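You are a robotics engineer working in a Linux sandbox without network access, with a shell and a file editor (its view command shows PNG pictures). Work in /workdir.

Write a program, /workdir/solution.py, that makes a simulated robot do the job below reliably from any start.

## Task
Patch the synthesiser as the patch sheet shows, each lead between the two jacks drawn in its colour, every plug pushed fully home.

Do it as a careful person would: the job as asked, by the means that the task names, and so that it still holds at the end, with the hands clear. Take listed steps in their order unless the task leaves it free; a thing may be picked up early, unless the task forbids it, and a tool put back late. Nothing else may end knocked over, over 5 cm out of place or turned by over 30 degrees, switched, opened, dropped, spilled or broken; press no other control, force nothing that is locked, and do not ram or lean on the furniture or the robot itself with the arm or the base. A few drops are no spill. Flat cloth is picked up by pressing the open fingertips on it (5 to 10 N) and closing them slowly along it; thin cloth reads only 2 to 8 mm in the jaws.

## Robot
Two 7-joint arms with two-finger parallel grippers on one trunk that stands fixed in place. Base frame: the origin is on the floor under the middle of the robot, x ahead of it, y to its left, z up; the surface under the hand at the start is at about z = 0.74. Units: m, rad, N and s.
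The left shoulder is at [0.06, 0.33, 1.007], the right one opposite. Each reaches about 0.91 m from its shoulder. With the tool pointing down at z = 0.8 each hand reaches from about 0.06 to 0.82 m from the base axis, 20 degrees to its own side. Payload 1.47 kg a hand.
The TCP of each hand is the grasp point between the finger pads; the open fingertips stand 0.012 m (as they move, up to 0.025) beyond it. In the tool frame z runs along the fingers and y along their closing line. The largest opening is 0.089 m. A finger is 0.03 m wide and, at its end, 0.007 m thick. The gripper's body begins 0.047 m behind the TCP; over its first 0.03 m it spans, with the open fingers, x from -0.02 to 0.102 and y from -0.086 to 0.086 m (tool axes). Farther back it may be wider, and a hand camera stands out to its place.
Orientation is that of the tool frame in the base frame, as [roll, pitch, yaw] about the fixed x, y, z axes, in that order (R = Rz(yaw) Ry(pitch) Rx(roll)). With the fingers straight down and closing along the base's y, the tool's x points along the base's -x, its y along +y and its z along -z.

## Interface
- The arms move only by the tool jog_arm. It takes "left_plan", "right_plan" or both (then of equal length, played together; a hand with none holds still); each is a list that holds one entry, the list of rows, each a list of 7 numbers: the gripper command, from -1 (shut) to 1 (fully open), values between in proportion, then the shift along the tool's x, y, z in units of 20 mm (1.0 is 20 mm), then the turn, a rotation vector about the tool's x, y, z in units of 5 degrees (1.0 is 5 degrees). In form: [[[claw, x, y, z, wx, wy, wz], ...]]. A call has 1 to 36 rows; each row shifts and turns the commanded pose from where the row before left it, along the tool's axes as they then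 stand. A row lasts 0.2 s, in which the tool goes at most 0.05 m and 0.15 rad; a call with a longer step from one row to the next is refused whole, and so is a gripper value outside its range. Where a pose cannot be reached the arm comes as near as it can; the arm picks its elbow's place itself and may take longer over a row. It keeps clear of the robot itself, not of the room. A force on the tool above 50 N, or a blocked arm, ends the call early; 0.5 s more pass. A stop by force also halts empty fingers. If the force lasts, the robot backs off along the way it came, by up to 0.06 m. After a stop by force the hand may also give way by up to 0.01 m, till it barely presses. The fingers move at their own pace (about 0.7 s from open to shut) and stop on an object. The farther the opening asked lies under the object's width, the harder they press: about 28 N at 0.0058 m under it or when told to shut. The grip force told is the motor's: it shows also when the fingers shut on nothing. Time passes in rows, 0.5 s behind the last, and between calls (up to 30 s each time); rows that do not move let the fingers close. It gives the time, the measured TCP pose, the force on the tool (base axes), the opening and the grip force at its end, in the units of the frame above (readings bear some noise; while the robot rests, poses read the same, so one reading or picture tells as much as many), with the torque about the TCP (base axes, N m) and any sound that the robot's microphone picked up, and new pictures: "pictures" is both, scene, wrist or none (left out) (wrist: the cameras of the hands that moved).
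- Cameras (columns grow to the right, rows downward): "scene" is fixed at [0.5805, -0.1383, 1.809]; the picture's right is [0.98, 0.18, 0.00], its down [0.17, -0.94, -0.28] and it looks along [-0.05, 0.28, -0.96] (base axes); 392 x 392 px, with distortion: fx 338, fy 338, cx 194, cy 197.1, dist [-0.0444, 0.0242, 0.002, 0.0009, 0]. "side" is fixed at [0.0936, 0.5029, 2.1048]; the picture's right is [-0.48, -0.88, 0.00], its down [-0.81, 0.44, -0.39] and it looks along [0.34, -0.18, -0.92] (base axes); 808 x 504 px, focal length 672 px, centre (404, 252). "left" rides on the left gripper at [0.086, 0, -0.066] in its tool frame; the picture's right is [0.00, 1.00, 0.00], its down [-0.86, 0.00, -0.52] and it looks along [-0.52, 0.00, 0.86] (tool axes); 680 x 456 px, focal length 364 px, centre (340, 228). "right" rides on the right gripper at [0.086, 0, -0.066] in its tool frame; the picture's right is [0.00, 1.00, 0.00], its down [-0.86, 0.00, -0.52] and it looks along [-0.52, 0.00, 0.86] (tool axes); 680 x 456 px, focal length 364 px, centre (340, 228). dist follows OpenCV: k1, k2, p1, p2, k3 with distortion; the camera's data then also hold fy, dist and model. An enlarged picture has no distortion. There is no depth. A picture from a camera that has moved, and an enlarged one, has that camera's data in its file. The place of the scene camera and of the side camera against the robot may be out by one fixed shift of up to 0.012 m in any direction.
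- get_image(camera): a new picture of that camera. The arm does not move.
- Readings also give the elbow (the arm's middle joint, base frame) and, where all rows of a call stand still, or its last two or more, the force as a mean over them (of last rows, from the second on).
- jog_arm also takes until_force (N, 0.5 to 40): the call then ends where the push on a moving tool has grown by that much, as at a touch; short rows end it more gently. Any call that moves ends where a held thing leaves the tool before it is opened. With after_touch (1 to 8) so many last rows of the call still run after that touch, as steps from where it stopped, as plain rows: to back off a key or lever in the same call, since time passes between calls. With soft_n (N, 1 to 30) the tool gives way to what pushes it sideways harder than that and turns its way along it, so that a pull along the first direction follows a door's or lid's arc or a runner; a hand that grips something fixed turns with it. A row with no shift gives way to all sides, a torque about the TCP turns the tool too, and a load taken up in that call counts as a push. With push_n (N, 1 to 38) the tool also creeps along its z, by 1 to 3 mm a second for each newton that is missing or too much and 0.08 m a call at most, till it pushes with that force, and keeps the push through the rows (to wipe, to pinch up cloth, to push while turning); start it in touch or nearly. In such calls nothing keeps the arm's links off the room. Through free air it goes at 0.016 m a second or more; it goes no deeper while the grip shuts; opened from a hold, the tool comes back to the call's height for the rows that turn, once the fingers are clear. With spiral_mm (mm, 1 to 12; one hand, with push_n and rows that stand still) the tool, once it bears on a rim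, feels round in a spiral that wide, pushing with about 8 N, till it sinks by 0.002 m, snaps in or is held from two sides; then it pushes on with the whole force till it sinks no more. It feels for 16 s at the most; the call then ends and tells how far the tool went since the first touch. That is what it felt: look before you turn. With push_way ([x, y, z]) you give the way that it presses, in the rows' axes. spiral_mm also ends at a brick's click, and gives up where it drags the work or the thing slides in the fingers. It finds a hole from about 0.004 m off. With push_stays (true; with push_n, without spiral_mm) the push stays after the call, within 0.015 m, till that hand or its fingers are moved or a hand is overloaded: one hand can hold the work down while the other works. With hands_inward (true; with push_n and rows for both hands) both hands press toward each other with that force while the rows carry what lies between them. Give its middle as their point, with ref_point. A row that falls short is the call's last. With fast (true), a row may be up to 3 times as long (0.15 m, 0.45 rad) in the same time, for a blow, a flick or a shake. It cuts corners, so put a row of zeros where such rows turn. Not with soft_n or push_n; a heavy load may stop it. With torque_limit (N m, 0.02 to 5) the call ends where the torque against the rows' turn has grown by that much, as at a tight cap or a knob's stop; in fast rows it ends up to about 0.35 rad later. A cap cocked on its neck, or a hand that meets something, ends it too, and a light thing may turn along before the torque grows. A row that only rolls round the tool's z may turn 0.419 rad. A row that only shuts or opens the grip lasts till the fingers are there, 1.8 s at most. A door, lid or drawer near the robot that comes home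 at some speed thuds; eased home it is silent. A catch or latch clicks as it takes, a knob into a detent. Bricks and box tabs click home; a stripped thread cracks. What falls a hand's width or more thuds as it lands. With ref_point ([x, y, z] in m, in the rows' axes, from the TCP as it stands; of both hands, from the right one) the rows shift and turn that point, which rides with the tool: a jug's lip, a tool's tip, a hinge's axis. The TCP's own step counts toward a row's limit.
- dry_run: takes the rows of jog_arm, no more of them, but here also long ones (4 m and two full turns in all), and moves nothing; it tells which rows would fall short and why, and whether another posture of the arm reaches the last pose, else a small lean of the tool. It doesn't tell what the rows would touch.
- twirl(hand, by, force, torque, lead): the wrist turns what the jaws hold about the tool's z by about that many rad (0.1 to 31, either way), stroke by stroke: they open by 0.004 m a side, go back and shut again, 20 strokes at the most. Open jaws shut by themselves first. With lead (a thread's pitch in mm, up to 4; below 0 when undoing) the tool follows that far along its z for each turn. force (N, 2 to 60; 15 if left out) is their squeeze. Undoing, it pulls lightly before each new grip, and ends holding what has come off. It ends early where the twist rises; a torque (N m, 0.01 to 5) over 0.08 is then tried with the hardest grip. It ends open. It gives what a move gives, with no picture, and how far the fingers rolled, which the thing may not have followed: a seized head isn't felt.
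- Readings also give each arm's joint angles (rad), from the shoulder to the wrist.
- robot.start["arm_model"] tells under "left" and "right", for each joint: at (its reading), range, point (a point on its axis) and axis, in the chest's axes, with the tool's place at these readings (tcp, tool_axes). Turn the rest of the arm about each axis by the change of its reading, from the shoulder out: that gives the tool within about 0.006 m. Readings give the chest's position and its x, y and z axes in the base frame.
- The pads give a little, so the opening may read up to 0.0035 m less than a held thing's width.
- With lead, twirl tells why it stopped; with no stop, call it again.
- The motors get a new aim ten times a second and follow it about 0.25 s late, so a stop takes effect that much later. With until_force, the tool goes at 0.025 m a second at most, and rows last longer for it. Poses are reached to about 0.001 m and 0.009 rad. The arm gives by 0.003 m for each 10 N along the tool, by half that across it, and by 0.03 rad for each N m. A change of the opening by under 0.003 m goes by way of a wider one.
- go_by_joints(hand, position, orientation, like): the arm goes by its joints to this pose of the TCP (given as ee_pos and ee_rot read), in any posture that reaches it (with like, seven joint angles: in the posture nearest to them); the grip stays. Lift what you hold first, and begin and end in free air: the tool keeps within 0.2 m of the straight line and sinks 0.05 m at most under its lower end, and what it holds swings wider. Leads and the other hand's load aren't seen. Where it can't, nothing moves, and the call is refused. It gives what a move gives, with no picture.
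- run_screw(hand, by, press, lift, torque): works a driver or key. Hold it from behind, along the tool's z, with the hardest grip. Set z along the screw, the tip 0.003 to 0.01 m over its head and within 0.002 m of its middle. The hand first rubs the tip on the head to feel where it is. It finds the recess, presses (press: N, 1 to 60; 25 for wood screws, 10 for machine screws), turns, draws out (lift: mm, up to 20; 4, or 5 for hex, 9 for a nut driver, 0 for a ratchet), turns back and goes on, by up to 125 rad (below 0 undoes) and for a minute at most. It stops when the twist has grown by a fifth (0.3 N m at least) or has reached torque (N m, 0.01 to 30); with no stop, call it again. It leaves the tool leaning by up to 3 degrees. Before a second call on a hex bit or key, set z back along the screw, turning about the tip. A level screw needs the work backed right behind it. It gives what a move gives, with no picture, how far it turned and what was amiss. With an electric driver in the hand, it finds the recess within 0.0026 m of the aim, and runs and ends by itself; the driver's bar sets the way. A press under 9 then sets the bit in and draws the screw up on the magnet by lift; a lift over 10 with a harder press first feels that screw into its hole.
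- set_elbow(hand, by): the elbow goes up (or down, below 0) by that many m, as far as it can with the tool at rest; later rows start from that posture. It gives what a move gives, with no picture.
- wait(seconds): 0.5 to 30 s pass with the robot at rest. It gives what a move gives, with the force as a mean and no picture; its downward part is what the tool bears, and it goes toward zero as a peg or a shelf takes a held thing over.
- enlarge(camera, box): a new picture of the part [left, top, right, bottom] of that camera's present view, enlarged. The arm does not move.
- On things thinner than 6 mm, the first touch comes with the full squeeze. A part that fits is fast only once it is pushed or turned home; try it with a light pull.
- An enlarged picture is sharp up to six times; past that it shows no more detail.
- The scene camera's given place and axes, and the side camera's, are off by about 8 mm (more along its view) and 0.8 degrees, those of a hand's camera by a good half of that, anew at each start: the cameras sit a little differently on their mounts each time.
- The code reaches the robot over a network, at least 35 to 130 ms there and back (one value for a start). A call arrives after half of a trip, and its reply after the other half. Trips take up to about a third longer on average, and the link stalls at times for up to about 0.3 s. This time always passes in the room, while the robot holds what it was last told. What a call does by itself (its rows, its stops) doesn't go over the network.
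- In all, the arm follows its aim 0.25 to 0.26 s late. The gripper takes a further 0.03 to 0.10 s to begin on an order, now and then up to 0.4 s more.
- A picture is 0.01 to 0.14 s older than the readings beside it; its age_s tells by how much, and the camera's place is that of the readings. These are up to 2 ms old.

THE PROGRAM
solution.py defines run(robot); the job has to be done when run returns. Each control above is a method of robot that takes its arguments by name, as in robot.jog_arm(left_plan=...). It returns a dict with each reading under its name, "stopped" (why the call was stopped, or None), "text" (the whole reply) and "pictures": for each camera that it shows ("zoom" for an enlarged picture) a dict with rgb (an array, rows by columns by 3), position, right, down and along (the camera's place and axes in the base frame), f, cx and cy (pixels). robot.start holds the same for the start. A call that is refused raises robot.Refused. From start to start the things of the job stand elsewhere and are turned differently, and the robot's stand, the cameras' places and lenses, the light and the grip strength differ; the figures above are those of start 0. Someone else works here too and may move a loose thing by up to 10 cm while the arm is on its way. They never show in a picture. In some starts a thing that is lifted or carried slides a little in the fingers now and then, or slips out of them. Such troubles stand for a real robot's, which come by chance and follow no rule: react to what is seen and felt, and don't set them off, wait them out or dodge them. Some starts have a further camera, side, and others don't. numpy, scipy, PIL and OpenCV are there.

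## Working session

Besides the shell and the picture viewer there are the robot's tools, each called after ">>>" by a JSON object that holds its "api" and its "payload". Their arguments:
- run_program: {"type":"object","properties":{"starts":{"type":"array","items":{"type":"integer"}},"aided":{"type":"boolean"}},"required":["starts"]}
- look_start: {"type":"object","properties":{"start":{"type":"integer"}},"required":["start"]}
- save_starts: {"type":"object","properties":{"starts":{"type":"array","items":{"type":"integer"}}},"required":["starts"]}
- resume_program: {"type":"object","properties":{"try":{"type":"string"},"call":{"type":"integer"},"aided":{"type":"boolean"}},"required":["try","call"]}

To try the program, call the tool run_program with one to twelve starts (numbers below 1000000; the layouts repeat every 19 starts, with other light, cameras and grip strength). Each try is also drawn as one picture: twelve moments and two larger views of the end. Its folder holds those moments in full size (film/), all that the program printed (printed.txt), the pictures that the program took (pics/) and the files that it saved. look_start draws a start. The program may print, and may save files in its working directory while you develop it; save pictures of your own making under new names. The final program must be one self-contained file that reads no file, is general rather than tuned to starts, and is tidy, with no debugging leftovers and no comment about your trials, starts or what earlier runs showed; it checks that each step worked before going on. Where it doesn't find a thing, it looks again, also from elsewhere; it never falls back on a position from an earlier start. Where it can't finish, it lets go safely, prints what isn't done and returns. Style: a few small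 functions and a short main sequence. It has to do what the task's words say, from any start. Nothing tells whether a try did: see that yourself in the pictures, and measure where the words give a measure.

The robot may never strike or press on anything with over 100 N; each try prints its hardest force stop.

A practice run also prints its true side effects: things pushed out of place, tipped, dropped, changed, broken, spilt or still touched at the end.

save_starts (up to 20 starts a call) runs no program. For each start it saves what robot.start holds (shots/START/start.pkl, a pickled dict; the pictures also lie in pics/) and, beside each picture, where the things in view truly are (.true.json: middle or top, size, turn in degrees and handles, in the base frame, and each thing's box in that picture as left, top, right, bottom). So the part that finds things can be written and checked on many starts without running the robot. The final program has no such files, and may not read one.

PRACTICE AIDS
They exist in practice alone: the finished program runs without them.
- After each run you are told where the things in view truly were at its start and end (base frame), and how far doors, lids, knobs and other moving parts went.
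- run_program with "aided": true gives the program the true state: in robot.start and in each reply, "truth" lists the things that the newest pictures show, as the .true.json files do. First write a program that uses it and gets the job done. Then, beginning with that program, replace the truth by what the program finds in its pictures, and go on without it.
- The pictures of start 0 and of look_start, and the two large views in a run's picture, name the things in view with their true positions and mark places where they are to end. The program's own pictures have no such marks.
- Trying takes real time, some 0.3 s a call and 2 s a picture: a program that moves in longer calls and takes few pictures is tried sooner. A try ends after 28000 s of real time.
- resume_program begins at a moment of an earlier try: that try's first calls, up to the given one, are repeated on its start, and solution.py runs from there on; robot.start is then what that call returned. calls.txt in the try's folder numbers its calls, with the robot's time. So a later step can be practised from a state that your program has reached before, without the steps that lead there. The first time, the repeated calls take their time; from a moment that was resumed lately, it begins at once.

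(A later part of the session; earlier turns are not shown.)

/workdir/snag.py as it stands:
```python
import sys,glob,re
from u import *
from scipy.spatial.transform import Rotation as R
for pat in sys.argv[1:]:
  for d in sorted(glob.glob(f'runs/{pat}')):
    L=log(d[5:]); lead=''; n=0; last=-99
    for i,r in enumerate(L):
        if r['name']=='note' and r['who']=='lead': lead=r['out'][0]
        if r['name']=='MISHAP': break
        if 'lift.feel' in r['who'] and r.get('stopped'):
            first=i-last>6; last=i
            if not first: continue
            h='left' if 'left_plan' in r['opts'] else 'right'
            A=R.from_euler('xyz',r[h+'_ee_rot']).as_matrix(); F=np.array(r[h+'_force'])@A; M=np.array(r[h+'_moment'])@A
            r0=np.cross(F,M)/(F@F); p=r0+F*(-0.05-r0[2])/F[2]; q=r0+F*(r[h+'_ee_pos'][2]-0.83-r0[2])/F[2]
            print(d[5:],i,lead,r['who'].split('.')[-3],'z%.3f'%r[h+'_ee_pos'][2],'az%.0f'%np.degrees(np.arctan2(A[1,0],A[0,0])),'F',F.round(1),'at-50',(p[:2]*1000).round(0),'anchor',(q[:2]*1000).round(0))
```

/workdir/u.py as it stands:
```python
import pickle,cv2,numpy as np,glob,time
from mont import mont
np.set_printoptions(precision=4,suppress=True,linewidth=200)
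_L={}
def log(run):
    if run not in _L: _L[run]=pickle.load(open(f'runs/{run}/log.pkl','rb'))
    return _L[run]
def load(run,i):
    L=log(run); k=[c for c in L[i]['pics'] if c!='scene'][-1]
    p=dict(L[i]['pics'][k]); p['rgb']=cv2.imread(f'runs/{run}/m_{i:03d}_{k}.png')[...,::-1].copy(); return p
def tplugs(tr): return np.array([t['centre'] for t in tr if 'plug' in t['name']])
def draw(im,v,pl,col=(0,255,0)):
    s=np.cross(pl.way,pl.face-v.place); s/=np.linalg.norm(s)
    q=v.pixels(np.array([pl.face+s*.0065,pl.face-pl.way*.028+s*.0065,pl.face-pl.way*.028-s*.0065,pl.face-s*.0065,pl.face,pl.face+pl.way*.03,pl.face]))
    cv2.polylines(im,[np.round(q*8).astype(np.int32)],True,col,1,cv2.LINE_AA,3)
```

>>> {"api": "run_program", "payload": {"starts": [5,9,13,18,4,16], "aided": true}}

```text
start 5: the program ran to its end; ended at 990 s after 446 calls; force stops 0; side effects: none; picture: runs/024_start5/film.png
truly, at the start (base frame, m): synthesiser cable middle [0.718, -0.15, 0.751]; synthesiser cable plug middle [0.617, -0.133, 0.754], turned -90.0 degrees; synthesiser cable plug middle [0.617, -0.167, 0.754], turned -90.0 degrees; synthesiser cable middle [0.601, 0.494, 0.751]; synthesiser cable plug middle [0.584, 0.393, 0.754], turned 0.0 degrees; synthesiser cable plug middle [0.617, 0.393, 0.754], turned 0.0 degrees; synthesiser cable middle [0.718, -0.288, 0.751]; synthesiser cable plug middle [0.617, -0.271, 0.754], turned -90.0 degrees; synthesiser cable plug middle [0.617, -0.305, 0.754], turned -90.0 degrees; synthesiser cable middle [0.463, 0.494, 0.751]; synthesiser cable plug middle [0.446, 0.394, 0.754], turned 0.0 degrees; synthesiser cable plug middle [0.479, 0.394, 0.754], turned 0.0 degrees; synthesiser cable middle [0.67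, 0.494, 0.751]; synthesiser cable plug middle [0.653, 0.393, 0.754], turned 0.0 degrees; synthesiser cable plug middle [0.686, 0.393, 0.754], turned 0.0 degrees; synthesiser cable middle [0.718, -0.219, 0.751]
truly, at the end (base frame, m): synthesiser cable middle [0.553, 0.26, 0.893]; synthesiser cable plug middle [0.567, 0.227, 0.795], turned 48.0 degrees; synthesiser cable plug middle [0.529, 0.277, 0.795], turned 114.0 degrees; synthesiser cable middle [0.528, 0.216, 0.829]; synthesiser cable plug middle [0.529, 0.177, 0.795], turned -97.0 degrees; synthesiser cable plug middle [0.491, 0.277, 0.795], turned -73.0 degrees; synthesiser cable middle [0.544, 0.202, 0.884]; synthesiser cable plug middle [0.567, 0.177, 0.795], turned 39.0 degrees; synthesiser cable plug middle [0.529, 0.227, 0.795], turned 127.0 degrees; synthesiser cable middle [0.545, 0.18, 0.887]; synthesiser cable plug middle [0.491, 0.227, 0.795], turned -58.0 degrees; synthesiser cable plug middle [0.568, 0.127, 0.795], turned -117.0 degrees; synthesiser cable middle [0.55, 0.127, 0.83]; synthesiser cable plug middle [0.568, 0.077, 0.795], turned -104.0 degrees; synthesiser cable plug middle [0.491, 0.177, 0.795], turned -69.0 degrees; synthesiser cable middle [0.49, 0.128, 0.855]
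All leads are patched.
leads 8.0 mishaps 0

start 9: the program ran to its end; ended at 1058 s after 454 calls; force stops 0; side effects: none; picture: runs/024_start9/film.png
truly, at the start (base frame, m): synthesiser cable middle [0.768, -0.151, 0.751]; synthesiser cable plug middle [0.667, -0.134, 0.754], turned -90.0 degrees; synthesiser cable plug middle [0.667, -0.167, 0.754], turned -90.0 degrees; synthesiser cable middle [0.669, 0.505, 0.751]; synthesiser cable plug middle [0.65, 0.405, 0.754], turned -1.0 degrees; synthesiser cable plug middle [0.684, 0.404, 0.754], turned -1.0 degrees; synthesiser cable middle [0.768, -0.289, 0.751]; synthesiser cable plug middle [0.667, -0.272, 0.754], turned -90.0 degrees; synthesiser cable plug middle [0.667, -0.305, 0.754], turned -90.0 degrees; synthesiser cable middle [0.531, 0.508, 0.751]; synthesiser cable plug middle [0.512, 0.407, 0.754], turned -1.0 degrees; synthesiser cable plug middle [0.546, 0.407, 0.754], turned -1.0 degrees; synthesiser cable middle [0.738, 0.504, 0.751]; synthesiser cable plug middle [0.719, 0.404, 0.754], turned -1.0 degrees; synthesiser cable plug middle [0.753, 0.403, 0.754], turned -1.0 degrees; synthesiser cable middle [0.768, -0.22, 0.751]
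truly, at the end (base frame, m): synthesiser cable middle [0.612, 0.253, 0.892]; synthesiser cable plug middle [0.621, 0.216, 0.795], turned 49.0 degrees; synthesiser cable plug middle [0.584, 0.267, 0.795], turned 111.0 degrees; synthesiser cable middle [0.583, 0.219, 0.888]; synthesiser cable plug middle [0.546, 0.268, 0.795], turned -62.0 degrees; synthesiser cable plug middle [0.581, 0.167, 0.795], turned -116.0 degrees; synthesiser cable middle [0.602, 0.195, 0.892]; synthesiser cable plug middle [0.619, 0.166, 0.795], turned 44.0 degrees; synthesiser cable plug middle [0.583, 0.217, 0.795], turned 117.0 degrees; synthesiser cable middle [0.596, 0.173, 0.887]; synthesiser cable plug middle [0.545, 0.218, 0.795], turned -69.0 degrees; synthesiser cable plug middle [0.618, 0.116, 0.795], turned -113.0 degrees; synthesiser cable middle [0.598, 0.12, 0.83]; synthesiser cable plug middle [0.617, 0.066, 0.795], turned -109.0 degrees; synthesiser cable plug middle [0.543, 0.168, 0.795], turned -63.0 degrees; synthesiser cable middle [0.624, 0.087, 0.853]
All leads are patched.
leads 8.0 mishaps 1

start 13: the program ran to its end; ended at 1052 s after 455 calls; force stops 0; side effects: none; picture: runs/024_start13/film.png
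truly, at the start (base frame, m): synthesiser cable middle [0.718, -0.151, 0.751]; synthesiser cable plug middle [0.617, -0.134, 0.754], turned -90.0 degrees; synthesiser cable plug middle [0.617, -0.167, 0.754], turned -90.0 degrees; synthesiser cable middle [0.582, 0.504, 0.751]; synthesiser cable plug middle [0.566, 0.403, 0.754], turned 1.0 degrees; synthesiser cable plug middle [0.6, 0.403, 0.754], turned 1.0 degrees; synthesiser cable middle [0.718, -0.289, 0.751]; synthesiser cable plug middle [0.617, -0.272, 0.754], turned -90.0 degrees; synthesiser cable plug middle [0.617, -0.305, 0.754], turned -90.0 degrees; synthesiser cable middle [0.444, 0.501, 0.751]; synthesiser cable plug middle [0.428, 0.4, 0.754], turned 1.0 degrees; synthesiser cable plug middle [0.462, 0.401, 0.754], turned 1.0 degrees; synthesiser cable middle [0.651, 0.505, 0.751]; synthesiser cable plug middle [0.635, 0.404, 0.754], turned 1.0 degrees; synthesiser cable plug middle [0.669, 0.405, 0.754], turned 1.0 degrees; synthesiser cable middle [0.718, -0.22, 0.751]
truly, at the end (base frame, m): synthesiser cable middle [0.54, 0.252, 0.893]; synthesiser cable plug middle [0.553, 0.219, 0.795], turned 39.0 degrees; synthesiser cable plug middle [0.511, 0.266, 0.795], turned 117.0 degrees; synthesiser cable middle [0.516, 0.217, 0.888]; synthesiser cable plug middle [0.473, 0.262, 0.795], turned -61.0 degrees; synthesiser cable plug middle [0.52, 0.166, 0.795], turned -126.0 degrees; synthesiser cable middle [0.575, 0.21, 0.836]; synthesiser cable plug middle [0.515, 0.216, 0.795], turned 127.0 degrees; synthesiser cable plug middle [0.557, 0.169, 0.795], turned 14.0 degrees; synthesiser cable middle [0.534, 0.175, 0.887]; synthesiser cable plug middle [0.477, 0.212, 0.795], turned -64.0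 degrees; synthesiser cable plug middle [0.562, 0.119, 0.795], turned -122.0 degrees; synthesiser cable middle [0.546, 0.118, 0.829]; synthesiser cable plug middle [0.566, 0.07, 0.795], turned -118.0 degrees; synthesiser cable plug middle [0.482, 0.163, 0.795], turned -61.0 degrees; synthesiser cable middle [0.484, 0.115, 0.853]
All leads are patched.
leads 8.0 mishaps 1

start 18: the program ran to its end; ended at 1042 s after 440 calls; force stops 0; side effects: none; picture: runs/024_start18/film.png
truly, at the start (base frame, m): synthesiser cable middle [0.718, -0.15, 0.751]; synthesiser cable plug middle [0.617, -0.133, 0.754], turned -90.0 degrees; synthesiser cable plug middle [0.617, -0.167, 0.754], turned -90.0 degrees; synthesiser cable middle [0.607, 0.499, 0.751]; synthesiser cable plug middle [0.591, 0.398, 0.754], turned 1.0 degrees; synthesiser cable plug middle [0.625, 0.399, 0.754], turned 1.0 degrees; synthesiser cable middle [0.718, -0.288, 0.751]; synthesiser cable plug middle [0.617, -0.271, 0.754], turned -90.0 degrees; synthesiser cable plug middle [0.617, -0.305, 0.754], turned -90.0 degrees; synthesiser cable middle [0.469, 0.498, 0.751]; synthesiser cable plug middle [0.453, 0.397, 0.754], turned 1.0 degrees; synthesiser cable plug middle [0.487, 0.397, 0.754], turned 1.0 degrees; synthesiser cable middle [0.676, 0.5, 0.751]; synthesiser cable plug middle [0.66, 0.399, 0.754], turned 1.0 degrees; synthesiser cable plug middle [0.694, 0.399, 0.754], turned 1.0 degrees; synthesiser cable middle [0.718, -0.219, 0.751]
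truly, at the end (base frame, m): synthesiser cable middle [0.531, 0.269, 0.887]; synthesiser cable plug middle [0.54, 0.226, 0.795], turned 43.0 degrees; synthesiser cable plug middle [0.495, 0.27, 0.795], turned 118.0 degrees; synthesiser cable middle [0.508, 0.227, 0.885]; synthesiser cable plug middle [0.457, 0.264, 0.795], turned -55.0 degrees; synthesiser cable plug middle [0.509, 0.171, 0.795], turned -118.0 degrees; synthesiser cable middle [0.561, 0.219, 0.836]; synthesiser cable plug middle [0.502, 0.22, 0.795], turned 132.0 degrees; synthesiser cable plug middle [0.547, 0.176, 0.795], turned 23.0 degrees; synthesiser cable middle [0.525, 0.18, 0.887]; synthesiser cable plug middle [0.464, 0.215, 0.795], turned -54.0 degrees; synthesiser cable plug middle [0.554, 0.127, 0.795], turned -122.0 degrees; synthesiser cable middle [0.536, 0.139, 0.883]; synthesiser cable plug middle [0.472, 0.165, 0.795], turned -63.0 degrees; synthesiser cable plug middle [0.561, 0.077, 0.795], turned -119.0 degrees; synthesiser cable middle [0.56, 0.087, 0.867]
All leads are patched.
leads 8.0 mishaps 0

start 4: the program ran to its end; ended at 1006 s after 441 calls; force stops 0; side effects: none; picture: runs/024_start4/film.png
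truly, at the start (base frame, m): synthesiser cable middle [0.718, -0.151, 0.751]; synthesiser cable plug middle [0.617, -0.134, 0.754], turned -90.0 degrees; synthesiser cable plug middle [0.617, -0.167, 0.754], turned -90.0 degrees; synthesiser cable middle [0.59, 0.503, 0.751]; synthesiser cable plug middle [0.572, 0.402, 0.754], turned -1.0 degrees; synthesiser cable plug middle [0.605, 0.402, 0.754], turned -1.0 degrees; synthesiser cable middle [0.718, -0.289, 0.751]; synthesiser cable plug middle [0.617, -0.272, 0.754], turned -90.0 degrees; synthesiser cable plug middle [0.617, -0.305, 0.754], turned -90.0 degrees; synthesiser cable middle [0.452, 0.505, 0.751]; synthesiser cable plug middle [0.434, 0.404, 0.754], turned -1.0 degrees; synthesiser cable plug middle [0.468, 0.404, 0.754], turned -1.0 degrees; synthesiser cable middle [0.659, 0.502, 0.751]; synthesiser cable plug middle [0.641, 0.401, 0.754], turned -1.0 degrees; synthesiser cable plug middle [0.674, 0.401, 0.754], turned -1.0 degrees; synthesiser cable middle [0.718, -0.22, 0.751]
truly, at the end (base frame, m): synthesiser cable middle [0.548, 0.226, 0.831]; synthesiser cable plug middle [0.567, 0.21, 0.795], turned 69.0 degrees; synthesiser cable plug middle [0.529, 0.26, 0.795], turned 113.0 degrees; synthesiser cable middle [0.523, 0.211, 0.891]; synthesiser cable plug middle [0.491, 0.26, 0.795], turned -68.0 degrees; synthesiser cable plug middle [0.529, 0.16, 0.795], turned -95.0 degrees; synthesiser cable middle [0.548, 0.177, 0.874]; synthesiser cable plug middle [0.567, 0.16, 0.795], turned 64.0 degrees; synthesiser cable plug middle [0.529, 0.21, 0.795], turned 121.0 degrees; synthesiser cable middle [0.539, 0.166, 0.888]; synthesiser cable plug middle [0.491, 0.21, 0.795], turned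 -68.0 degrees; synthesiser cable plug middle [0.567, 0.11, 0.795], turned -95.0 degrees; synthesiser cable middle [0.546, 0.114, 0.83]; synthesiser cable plug middle [0.567, 0.06, 0.795], turned -89.0 degrees; synthesiser cable plug middle [0.491, 0.16, 0.795], turned -65.0 degrees; synthesiser cable middle [0.53, 0.111, 0.868]
All leads are patched.
leads 8.0 mishaps 0

start 16: the program ran to its end; ended at 997 s after 442 calls; force stops 0; side effects: none; picture: runs/024_start16/film.png
truly, at the start (base frame, m): synthesiser cable middle [0.818, -0.201, 0.751]; synthesiser cable plug middle [0.717, -0.184, 0.754], turned -90.0 degrees; synthesiser cable plug middle [0.717, -0.217, 0.754], turned -90.0 degrees; synthesiser cable middle [0.704, 0.453, 0.751]; synthesiser cable plug middle [0.69, 0.352, 0.754], turned 2.0 degrees; synthesiser cable plug middle [0.724, 0.353, 0.754], turned 2.0 degrees; synthesiser cable middle [0.818, -0.339, 0.751]; synthesiser cable plug middle [0.717, -0.322, 0.754], turned -90.0 degrees; synthesiser cable plug middle [0.717, -0.355, 0.754], turned -90.0 degrees; synthesiser cable middle [0.566, 0.449, 0.751]; synthesiser cable plug middle [0.552, 0.348, 0.754], turned 2.0 degrees; synthesiser cable plug middle [0.586, 0.349, 0.754], turned 2.0 degrees; synthesiser cable middle [0.773, 0.455, 0.751]; synthesiser cable plug middle [0.759, 0.354, 0.754], turned 2.0 degrees; synthesiser cable plug middle [0.793, 0.355, 0.754], turned 2.0 degrees; synthesiser cable middle [0.818, -0.27, 0.751]
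truly, at the end (base frame, m): synthesiser cable middle [0.652, 0.214, 0.888]; synthesiser cable plug middle [0.656, 0.177, 0.795], turned 16.0 degrees; synthesiser cable plug middle [0.614, 0.224, 0.795], turned 123.0 degrees; synthesiser cable middle [0.624, 0.174, 0.885]; synthesiser cable plug middle [0.576, 0.221, 0.795], turned -60.0 degrees; synthesiser cable plug middle [0.622, 0.124, 0.795], turned -141.0 degrees; synthesiser cable middle [0.639, 0.165, 0.892]; synthesiser cable plug middle [0.66, 0.127, 0.795], turned -5.0 degrees; synthesiser cable plug middle [0.618, 0.174, 0.795], turned 110.0 degrees; synthesiser cable middle [0.638, 0.131, 0.886]; synthesiser cable plug middle [0.58, 0.171, 0.795], turned -58.0 degrees; synthesiser cable plug middle [0.664, 0.077, 0.795], turned -141.0 degrees; synthesiser cable middle [0.65, 0.075, 0.828]; synthesiser cable plug middle [0.668, 0.027, 0.795], turned -142.0 degrees; synthesiser cable plug middle [0.584, 0.121, 0.795], turned -51.0 degrees; synthesiser cable middle [0.674, 0.045, 0.85]
All leads are patched.
leads 8.0 mishaps 0
```

```bash
cd /workdir && python3 sm.py 024 && python3 snag.py '024*'
```

```text
== 024_start4 S=(0.53,0.13) n=581 t=1006 real=32min elbow 0.229@318 All leads are patched. / leads 8.0 mishaps 0

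== 024_start5 S=(0.53,0.15) n=586 t=990 real=32min elbow 0.264@2 All leads are patched. / leads 8.0 mishaps 0
   138 red went [-0.7  1.3 -3.4] NOSNAP
   487 pink SNAG l z0.909 F[1.1, -3.1, -2.4] M[-0.01, -0.02, -0.01]
== 024_start9 S=(0.58,0.14) n=597 t=1058 real=34min elbow 0.262@1 All leads are patched. / leads 8.0 mishaps 1
   280 yellow catch.pinch_shaft: the right hand missed a plug's shaft
== 024_start13 S=(0.52,0.14) n=601 t=1051 real=32min elbow 0.224@314 All leads are patched. / leads 8.0 mishaps 1
   280 yellow went [ -3.2  -0.1 -29.8] snap
   456 pink fetch.pick_up: its plug was not gripped
   502 pink SNAG l z0.928 F[0.8, -0.4, -1.2] M[-0.06, -0.08, 0.01]
== 024_start16 S=(0.62,0.10) n=582 t=997 real=32min elbow 0.261@1 All leads are patched. / leads 8.0 mishaps 0

== 024_start18 S=(0.51,0.15) n=580 t=1041 real=33min elbow 0.221@211 All leads are patched. / leads 8.0 mishaps 0
   417 green SNAG l z0.872 F[-0.7, -1.5, -3.4] M[-0.02, 0.07, 0.0]
   483 pink went [ -1.1   0.1 -32.8] snap
024_start18 417 green leave_plug z0.872 az133 F [-0.6 -1.5  3.4] at-50 [ 2. 41.] anchor [-15.  -1.]
024_start5 487 pink leave_plug z0.909 az115 F [-3.3 -0.3  2.4] at-50 [76.  7.] anchor [-103.  -10.]
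```

```bash
cd /workdir && cat src/d_job.py
```

```text
# The job
CAM_B, CAM_G = -130, 130

def over_lying_plug(hand, plug):
    """The pose that pinches a lying plug (the right hand its shaft, the left its barrel), short of the wrist's stops."""
    bearing = azimuth_of(SHOULDER[hand] - plug.face)
    along, dead_angle = (0.021, 12) if hand == "right" else (-0.02, 10)
    azimuth = bearing + np.clip((azimuth_of(plug.way) - bearing) % 360, dead_angle, 360 - dead_angle)
    return within_reach(hand, Pose(plug.face + plug.way * along + UP * 0.0195, down(azimuth)))


def lying_plug(view, colour, apart_from=None):
    sight = view.axes @ (0, -0.15, 1)
    middle = view.place - sight * (view.place[2] - TRAY - 0.025) / sight[2]
    return find_plug([view], colour, Pose(middle, np.eye(3)), (0.22, 0.22, 0.03, 180, 10), apart_from)


def offered_plug(right):
    """Where a plug lies in the right hand in this pose, and the side on which the left's camera goes to take it."""
    return Plug(right.moved(x=-0.021, z=0.012).place, right.axes[:, 0]), right.axes[:, 1] * np.sign(right.axes[2, 1])


def lead_order(sheet):
    """Left to right, so that the hands work on the open side of the leads already in."""
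    return sorted(sheet, key=lambda colour: np.mean([index // 3 - 0.6 * (index % 3) for index in sheet[colour]]))


class Patcher:
    def __init__(self, robot):
        self.arms = Arms(robot)
        self.origin = self.panel = self.pattern = self.grasp = None
        self.sheet, self.tray_views, self.seated = {}, {}, set()
        self.patience = 20

    def spot(self, ahead, left, height):
        """A point given from where the panel's middle was first found, at a height over the floor."""
        return flat(self.origin) + (ahead, left, height)

    def jack(self, index):
        return grid_points(self.panel)[index]

    def open_jacks(self, colour):
        return [index for index in self.sheet[colour] if index not in self.seated]

    def rest_pose(self, hand):
        if hand == "left":
            return Pose(self.spot(-0.03, 0.19, 1.08), down(-10))
        return Pose(self.spot(-0.02, -0.42, 1.02), down(120))

    def lookouts(self, hand):
        """Poses from which a hand sees its tray, and then the rest of its side of the desk."""
        sights = {"left": ((0.03, 0.25, -90, 0.27), (-0.03, 0.0, -150, 0.38), (0.05, 0.1, 0, 0.38)),
                  "right": ((0.07, -0.35, 165, 0.27), (0.0, -0.22, 90, 0.33), (0.12, -0.35, -30, 0.33))}
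        return [within_reach(hand, looking_at(self.spot(ahead, left, TRAY), down(azimuth), distance))
                for ahead, left, azimuth, distance in sights[hand]]

    def meeting_place(self, height):
        place = self.spot(0.09, -0.27, height)
        return np.array([min(place[0], 0.68), place[1], height])

    def offering_pose(self):
        return across_plug(Plug(self.meeting_place(1.16), heading(0, 20)), heading(90), 0.021, 0.014)

    def hanging_poses(self):
        """Where the left hand lets a lead dangle, and where its loose plug then hangs."""
        left = behind_plug(Plug(self.meeting_place(1.23), heading(0, 10)), UP)
        return left, Pose(left.place + (-0.04, 0, -0.28), frame(heading(90), -UP))

    def withdraw(self, hand):
        """Take an empty hand up out of the leads and out of the other's way."""
        arms = self.arms
        if np.linalg.norm(arms.pose("left").place - arms.pose("right").place) < 0.13:
            arms.move(**{hand: within_reach(hand, arms.pose(hand).moved(z=-0.08))}, step=0.02, rest=0)
        if arms.pose(hand).place[2] < 0.97:
            arms.feel(hand, within_reach(hand, arms.pose(hand).moved(z=-0.025)), 5, 0.01)
            arms.lift(hand, arms.pose(hand).at_height(1.03))
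        arms.swing(hand, self.rest_pose(hand))

    def find_panel(self):
        arms = self.arms
        for hand in SHOULDER:
            arms.grip(hand, 0.03)
        arms.swing("right", Pose(np.array([0.5, -0.3, 1.04]), down(160)))
        for x, y in ((0.5, 0.16), (0.56, 0.04), (0.52, 0.28)):
            arms.swing("left", Pose(np.array([x, y, 1.08]), down(-160 if y > 0.2 else 180)))
            guess = Pose(np.array([x + 0.07, y, PANEL]), np.eye(3))
            fit, self.panel, _ = find_grid(arms.look("left"), guess, 0.14, 20, nut_marks)
            if fit > 0.39:
                self.origin = self.panel.place
                return
        raise Mishap("the synthesiser was not found")

    def survey(self):
        """Calibrate both cameras on the jacks, look into the trays and read the sheet."""
        arms, views = self.arms, []
        self.find_panel()
        for hand, left, sights in (("left", -0.015, ((-143, 0), (-90, 33), (37, 0))), ("right", -0.05, ((-90, -30), (90, 25), (180, 0)))):
            for azimuth, tilt in sights:
                arms.move(**{hand: looking_at(self.spot(0, left, PANEL), down(azimuth, tilt), 0.25)}, spin=0.35, rest=2)
                views.append((hand, arms.look(hand)))
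            if hand == "left":
                arms.swing("left", self.lookouts("left")[0])
        self.panel, arms.mounting = calibrate(views, self.panel)
        self.pattern = np.mean([print_marks(view, self.panel) for _, view in views], axis=0)
        arms.cast = {hand: arms.cast[hand] * colour_cast(view, self.panel) for hand, view in views}
        for ahead, left, tilt in ((0.02, -0.01, -45), (0.0, -0.06, -40), (0.03, 0.03, -50)):
            arms.move(right=Pose(self.spot(ahead, left, 0.97), down(175, tilt)), rest=2)
            sheet = read_sheet(arms.look("right"), self.panel)
            if sheet:
                break
        else:
            raise Mishap("the patch sheet could not be read")
        arms.move(right=self.lookouts("right")[0], rest=2)
        self.sheet = {colour: sheet[colour] for colour in lead_order(sheet)}
        self.tray_views = {hand: arms.look(hand) for hand in SHOULDER}
        arms.move(**{hand: within_reach(hand, arms.pose(hand).at_height(1.01)) for hand in SHOULDER}, rest=0)

    def relocate(self, view, index, least, most):
        """Follow the synthesiser if this view shows a jack to have shifted by an amount within these bounds."""
        panel, likeness = match_panel(view, self.panel, self.pattern)
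        if likeness > 0.3 and least < np.linalg.norm(grid_points(panel)[index] - self.jack(index)) < most:
            self.panel = panel

    def look_from(self, hand, pose):
        """A picture from this pose, with the other hand out of the way."""
        arms = self.arms
        self.withdraw("left" if hand == "right" else "right")
        if arms.pose(hand).place[2] < 0.97:
            self.withdraw(hand)
        arms.swing(hand, within_reach(hand, pose.at_height(max(pose.place[2], 1.04))))
        arms.move(**{hand: within_reach(hand, pose)}, rest=2)
        return arms.look(hand)

    def search(self, colour):
        """Look for a lying lead, first where it was last seen; return the hand that saw it, its view and the better plug."""
        hands = sorted(SHOULDER, key=lambda hand: -lying_plug(self.tray_views[hand], colour).fit)
        for poses in zip(*map(self.lookouts, hands)):
            for hand, pose in zip(hands, poses):
                view = self.look_from(hand, pose)
                first = lying_plug(view, colour)
                if first.fit > 0.48:
                    second = lying_plug(view, colour, first)
                    on_right = np.cross(second.face - first.face, first.way)[2] > 0
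                    return hand, view, first if second.fit < 0.48 or on_right == (hand == "right") else second
        raise Mishap("it was not found")

    def pick_up(self, hand, plug):
        """Pinch a lying plug; failing that, spread whatever lies under the fingertips."""
        arms, goal = self.arms, over_lying_plug(hand, plug)
        if arms.feel(hand, goal.raised(0.012), 10, 0.02):
            raise Mishap("something stood in the way of the hand")
        arms.feel(hand, goal.raised(-0.008), 3, 0.003)
        arms.move(**{hand: arms.pose(hand).raised(0.0015)}, rest=0)
        if not arms.pinch(hand, PINCHED[hand]):
            arms.move(**{hand: arms.pose(hand).raised(-0.004)}, rest=0)
            arms.grip(hand, arms.opening[hand] + 0.026)
            raise Mishap("its plug was not gripped")

    def fetch(self, colour):
        """Pick a lead up by one plug and carry it towards the place where the hands meet."""
        arms = self.arms
        hand, view, plug = self.search(colour)
        arms.opening[hand] = PINCHED[hand] + 0.017
        arms.move(**{hand: within_reach(hand, over_lying_plug(hand, plug).raised(0.06))}, rest=2)
        plug = find_plug([view, arms.look(hand)], colour, Pose(plug.face, frame(UP, plug.way)), (0.018, 0.015, 0.025, 15, 15))
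        if plug.fit < 0.42:
            raise Mishap("it was no longer where it had been seen")
        self.pick_up(hand, plug)
        pose, self.grasp = arms.pose(hand), None
        if abs(plug.face[1] - self.panel.place[1]) < 0.2:
            arms.lift(hand, pose.at_height(1.2))
        elif hand == "right":
            arms.move(right=[within_reach(hand, pose.raised(0.12)), within_reach(hand, pose.raised(0.33))])
        else:
            arms.move(left=[within_reach(hand, pose.raised(0.12)),
                            Pose(pose.raised(0.33).place, frame(heading(0, 45), heading(-90))),
                            Pose(self.spot(0.04, 0.16, 1.3), frame(heading(-25, 35), heading(-90, -45))),
                            Pose(self.spot(0.04, -0.2, 1.32), down(-70, 90))])

    def pinch_shaft(self, goal):
        """Close the right hand on a shaft, trying again nearer its tip if the barrel was caught."""
        for nearer in (0, 0.009, 0.018):
            self.arms.move(right=goal.moved(x=nearer), step=0.02, rest=0)
            if self.arms.pinch("right", SHAFT_WIDTH):
                return
            if self.arms.pinched < SHAFT_WIDTH:
                break
        raise Mishap("the right hand missed a plug's shaft")

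    def pass_to_right(self, colour):
        """Hand the plug that the left hand has picked up to the right hand, tip up."""
        arms = self.arms
        meeting = Plug(self.meeting_place(1.24) - (0.04, 0, 0), UP)
        arms.opening["right"] = 0.04
        arms.move(left=across_plug(meeting, heading(-90), -0.02, 0.0195), right=across_plug(meeting, heading(90), 0.021, 0.08), rest=2)
        held = arms.pose("left").moved(x=0.02, z=0.0195)
        plug = find_plug([arms.look("left"), arms.look("right")], colour, held, (0.014, 0.001, 0.012, 0, 35))
        if plug.fit < 0.25:
            plug = Plug(held.place, held.axes[:, 0])
        self.pinch_shaft(across_plug(plug, -held.axes[:, 2], 0.021, 0.014))
        arms.grip("left", 0.04)
        arms.move(left=[arms.pose("left").moved(z=-0.1), Pose(self.spot(-0.03, -0.05, 1.12), down(-70, 10))])

    def present(self):
        """Hold the right hand's plug out in free air, where the left hand can take it."""
        arms = self.arms
        if arms.pose("right").place[2] < 1.05:
            self.withdraw("left")
            arms.lift("right", arms.pose("right").at_height(1.2))
        arms.move(right=self.offering_pose(), spin=0.2)

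    def take(self, colour):
        """With the left hand, take the barrel of the plug that the right hand holds."""
        arms = self.arms
        guess, camera_side = offered_plug(arms.pose("right"))
        arms.opening["left"] = 0.04
        watch = behind_plug(guess, camera_side).moved(x=0.05, z=-0.04)
        above = watch.moved(x=0.015, z=-0.02)
        if arms.pose("left").place[2] < 0.97:
            self.withdraw("left")
        arms.swing("left", within_reach("left", above.at_height(max(above.place[2], 1.08))))
        arms.move(left=watch, rest=2)
        plug = find_plug([arms.look("left")], colour, Pose(guess.face, arms.pose("right").axes), (0.014, 0.0005, 0.022, 0, 40), bare=False)
        if plug.fit < 0.4:
            raise Mishap("its plug was not seen in the right hand")
        goal = behind_plug(plug, camera_side)
        arms.move(left=[goal.moved(x=0.03, z=-0.003), goal], step=0.015, spin=0.14)
        if not arms.pinch("left", BARREL_WIDTH):
            arms.move(left=[goal.moved(x=0.03, z=-0.003), watch], rest=0)
            raise Mishap("the left hand missed a barrel")
        left, right = arms.pose("left"), arms.pose("right")
        way = unit(np.cross(left.axes[:, 1], right.axes[:, 1]))
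        way *= np.sign(way @ plug.way)
        normals = np.array([left.axes[:, 1], right.axes[:, 1], way])
        face = np.linalg.solve(normals, np.sum(normals * [left.place, right.place, plug.face], axis=1))
        self.grasp = Plug((face - left.place) @ left.axes, way @ left.axes)
        arms.grip("right", 0.035)
        arms.move(right=within_reach("right", arms.pose("right").moved(z=-0.055)), rest=0)

    def give_back(self, right):
        """Let the right hand pinch the left's plug again in this pose, which squares one that has turned in the fingers."""
        arms = self.arms
        goal = behind_plug(*offered_plug(right))
        arms.opening["right"] = 0.05
        arms.move(left=goal, right=within_reach("right", right.moved(z=-0.055)), step=0.03, spin=0.18)
        self.pinch_shaft(right)
        arms.grip("left", 0.04)
        arms.move(left=[goal.moved(x=0.03, z=-0.003), goal.moved(x=0.065, z=-0.06)], step=0.02, rest=0)

    def catch(self, colour):
        """With the right hand, catch the shaft of the plug that dangles from the left."""
        arms = self.arms
        hang, guess = self.hanging_poses()
        if np.linalg.norm(arms.pose("left").place - hang.place) > 0.12:
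            self.withdraw("right")
            arms.lift("left", arms.pose("left").at_height(1.22))
        arms.opening["right"] = 0.07
        arms.move(left=hang, right=guess.moved(x=0.021, z=-0.09), rest=4)
        plug = find_plug([arms.look("right")], colour, guess, (0.04, 0.059, 0.04, 30, 25))
        if plug.fit < 0.4:
            raise Mishap("its loose plug was not seen")
        arms.move(right=across_plug(Plug(plug.face, -UP), heading(90), 0.022, 0.05), rest=2)
        plug = find_plug([arms.look("right")], colour, Pose(plug.face, guess.axes), (0.02, 0.04, 0.03, 30, 25))
        if plug.fit < 0.4:
            raise Mishap("its loose plug was lost from sight")
        self.pinch_shaft(across_plug(plug, heading(90), 0.024, 0.01))

    def camera_side(self, index):
        """The azimuth of the left hand's camera over a jack, chosen so that the finished loop leans back, away from the open jacks."""
        second = any(index == pair[1] for pair in self.sheet.values())
        return azimuth_of(self.panel.axes[:, 0]) + (CAM_B if second else CAM_G if index == 10 else 115)

    def over_jack(self, index, height):
        """The left hand's pose that holds its plug upright with the tip this high over a jack."""
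        axes = down(self.camera_side(index)) @ turn(turn_between(self.grasp.way, UP))
        return within_reach("left", Pose(self.jack(index) + UP * (height + SHAFT) - axes @ self.grasp.face, axes))

    def leave_plug(self):
        """Let go of a seated plug and slant up away from its lead, above which the hand may turn."""
        self.arms.grip("left", 0.022)
        self.arms.lift("left", self.arms.pose("left").moved(x=0.05).at_height(1.05))

    def sweep(self, index, radius):
        """Draw the plug back and circle its tip round the jack, to brush off a lead that lies in the way."""
        middle = self.over_jack(index, 0.003)
        circle = [Pose(middle.place + heading(np.sign(radius) * azimuth) * radius, middle.axes) for azimuth in range(0, 451, 45)]
        self.arms.move(left=middle, step=0.006, rest=1)
        self.arms.move(left=circle + [middle], step=0.01, rest=1)

    def insert(self, index):
        """From above a jack, push the left hand's plug home and leave it; tell whether it went in."""
        arms, both = self.arms, self.arms.holds("right")
        self.relocate(arms.look("left"), index, 0.004, 0.2)
        arms.move(left=[self.over_jack(index, 0.08), self.over_jack(index, 0.015)], step=0.025, rest=2)
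        if not arms.holds("left") or arms.holds("right") != both:
            raise Mishap("a plug slipped out on the way to its jack")
        self.relocate(arms.look("left"), index, 0.0015, 0.01)
        arms.move(left=self.over_jack(index, 0.003), step=0.006, rest=0)
        for radius in (0.009, -0.017, None):
            snapped = arms.push("left")
            proud = arms.pose("left").place[2] - self.over_jack(index, -SHAFT).place[2]
            if snapped or proud < -0.007:
                self.seated.add(index)
                self.leave_plug() if snapped else self.press_home(index)
                return True
            if not radius or (radius < 0 and proud > 0.02):
                break
            self.sweep(index, radius)
        arms.move(left=self.over_jack(index, 0.01), step=0.006, rest=0)
        arms.lift("left", self.over_jack(index, 0.13))
        return False

    def straddle(self, index, height):
        """Bring the left's open fingertips down to this height over a jack, one on each side of its plug."""
        def above(height):
            return within_reach("left", Pose(self.jack(index) + UP * (height + FINGER), down(self.camera_side(index))))

        arms = self.arms
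        arms.grip("left", 0.024)
        if np.linalg.norm(arms.pose("left").place - above(height).place) > 0.05:
            self.relocate(self.look_from("left", above(0.22)), index, 0.004, 0.2)
            arms.move(left=above(0.075), step=0.025, rest=2)
            self.relocate(arms.look("left"), index, 0.0015, 0.01)
            arms.move(left=above(0.07), rest=0)
        if arms.feel("left", above(height), 12, 0.01):
            self.leave_plug()
            raise Mishap("the fingers could not get down beside a plug")

    def press_home(self, index):
        """Take hold of a plug again and push on it, which also tells whether it is there at all."""
        arms = self.arms
        self.straddle(index, 0.019)
        arms.grip("left", 0)
        if arms.width("left") > 0.009:
            arms.feel("left", arms.pose("left").raised(-0.016), 18, 0.002)
        else:
            self.seated.discard(index)
        self.leave_plug()

    def unplug(self, index):
        """Draw a plug out again with the left hand."""
        arms = self.arms
        self.straddle(index, 0.012)
        if not arms.pinch("left", BARREL_WIDTH):
            if arms.pinched < SHAFT_WIDTH:
                self.seated.discard(index)
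            self.leave_plug()
            raise Mishap("a seated plug could not be gripped again")
        pose = arms.pose("left")
        self.grasp = Plug((self.jack(index) - pose.place) @ pose.axes, -UP @ pose.axes)
        self.seated.discard(index)
        arms.move(left=pose.raised(0.036), step=0.005, rest=0)
        arms.lift("left", self.over_jack(index, 0.11))

    def waiting_pose(self, index):
        """Where the right hand offers a lead's second plug, turned so that both arms reach it well."""
        def offer(azimuth):
            plug = Plug(self.jack(index) + (-0.085, -0.14, 0.13), heading(azimuth + 90, 55))
            right = across_plug(plug, heading(azimuth), 0.021, 0.01)
            left = behind_plug(plug, UP).moved(x=0.07, z=-0.07)
            return min(spare_reach("right", right.moved(z=-0.05)), spare_reach("left", left), 0.04), right

        return max(map(offer, (135, 130, 125, 120, 115)), key=lambda pair: pair[0])[1]

    def dangle(self):
        """Carry a lead that both hands hold back to where they meet, and let it hang from the left."""
        arms, (hang, loose) = self.arms, self.hanging_poses()
        arms.move(left=arms.pose("left").at_height(max(arms.pose("left").place[2], 1.02)), step=0.02, rest=0)
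        arms.move(left=hang, right=loose.moved(x=0.024, z=-0.01), step=0.035, spin=0.18)
        arms.grip("right", 0.05)
        arms.move(right=loose.moved(x=0.021, z=-0.09), rest=0)

    def plug_first(self, index):
        """Put the left hand's plug in while the right holds the other; after a miss, take hold of it anew."""
        self.arms.move(left=self.over_jack(index, 0.17), right=self.waiting_pose(index), step=0.035, spin=0.18, rest=2)
        if not self.insert(index):
            self.dangle()
            self.give_back(self.offering_pose())
            raise Mishap("a plug would not go into its jack")

    def plug_second(self, index, first):
        self.arms.move(left=self.over_jack(index, 0.11), right=self.rest_pose("right"), step=0.04, rest=2)
        if not self.insert(index):
            self.give_back(self.waiting_pose(first))
            raise Mishap("a plug would not go into its jack")

    def advance(self, colour):
        """Take the next step with a lead, whichever the hands' holds call for."""
        left, right = self.arms.holds("left"), self.arms.holds("right")
        index, tied = self.open_jacks(colour)[0], self.seated.intersection(self.sheet[colour])
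        if tied and left:
            self.plug_second(index, *tied)
        elif tied and right:
            self.take(colour)
        elif tied:
            self.unplug(*tied)
        elif left and not self.grasp:
            self.pass_to_right(colour)
        elif left and right:
            self.plug_first(index)
        elif left:
            self.catch(colour)
        elif right:
            self.present()
            self.take(colour)
        else:
            self.fetch(colour)

    def lay_down(self, hand):
        """Trail a dangling lead down onto a hand's tray."""
        left = -0.35 if hand == "right" else 0.24
        high, low = (Pose(self.spot(0.1 + ahead, left, height), down(-90 if hand == "left" else 120)) for ahead, height in ((-0.04, 1.16), (0.05, TRAY + 0.06)))
        self.arms.lift(hand, self.arms.pose(hand).at_height(max(self.arms.pose(hand).place[2], 1.2)))
        self.arms.move(**{hand: [within_reach(hand, high), within_reach(hand, low)]}, step=0.03)

    def let_go(self, colour):
        """Set down whatever is held, and take both hands clear."""
        arms = self.arms
        if arms.holds("left") and arms.holds("right"):
            self.dangle()
        for hand in sorted(SHOULDER, key=arms.holds):
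            if arms.holds(hand) and not self.seated.intersection(self.sheet[colour]):
                self.lay_down(hand)
            arms.grip(hand, 0.03)
            self.withdraw(hand)

    def patch_lead(self, colour):
        """Work at one lead till both its plugs are home, starting afresh where the same mishap repeats."""
        mishaps = []
        for _ in range(40):
            if not self.open_jacks(colour) or len(mishaps) > 6 or self.patience <= 0:
                break
            try:
                if len(mishaps) > 1 and mishaps[-1] == mishaps[-2]:
                    mishaps.append("")
                    self.let_go(colour)
                self.advance(colour)
            except Mishap as mishap:
                mishaps.append(str(mishap))
                self.patience -= 1
        if mishaps and self.open_jacks(colour):
            print(f"The {colour} lead gave trouble: {'; '.join(sorted(set(filter(None, mishaps))))}.")
            self.let_go(colour)

    def inspect(self):
        """See from several sides that each plug sits on its jack, and press on any that did not show."""
        doubts = {index: colour for colour, pair in self.sheet.items() for index in pair if index in self.seated}
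        for hand, left, azimuth, tilt in (("left", 0.03, -143, 0), ("left", 0, 37, 0), ("left", 0.03, 100, 0), ("left", -0.03, -30, 0),
                                          ("right", -0.03, -90, -20), ("right", -0.02, 180, -20), ("right", -0.05, 140, -5)):
            if doubts:
                view = self.look_from(hand, looking_at(self.panel.place + (0, left, 0), down(azimuth, tilt), 0.33))
                self.relocate(view, 0, 0.004, 0.2)
                jacks = grid_points(match_panel(view, self.panel, self.pattern)[0])
                doubts = {index: colour for index, colour in doubts.items() if not sits_home(view, jacks[index], colour)}
        for index in doubts:
            self.press_home(index)
        self.arms.tugged = False

    def undone(self):
        return [colour for colour in self.sheet if self.open_jacks(colour)]


def attempt(step, *args):
    """Run a step; tell whether it went through."""
    try:
        step(*args)
        return True
    except Mishap as mishap:
        print(f"Trouble: {mishap}.")
        return False


def run(robot):
    patcher = Patcher(robot)
    if not any(attempt(patcher.survey) for _ in range(3)):
        print("Nothing is patched.")
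        return
    for _ in range(3):
        for colour in patcher.undone():
            attempt(patcher.patch_lead, colour)
        if patcher.arms.tugged and patcher.patience > 0:
            attempt(patcher.inspect)
    for hand in SHOULDER:
        attempt(patcher.withdraw, hand)
    print(f"Not patched: {', '.join(patcher.undone())}." if patcher.undone() else "All leads are patched.")
```

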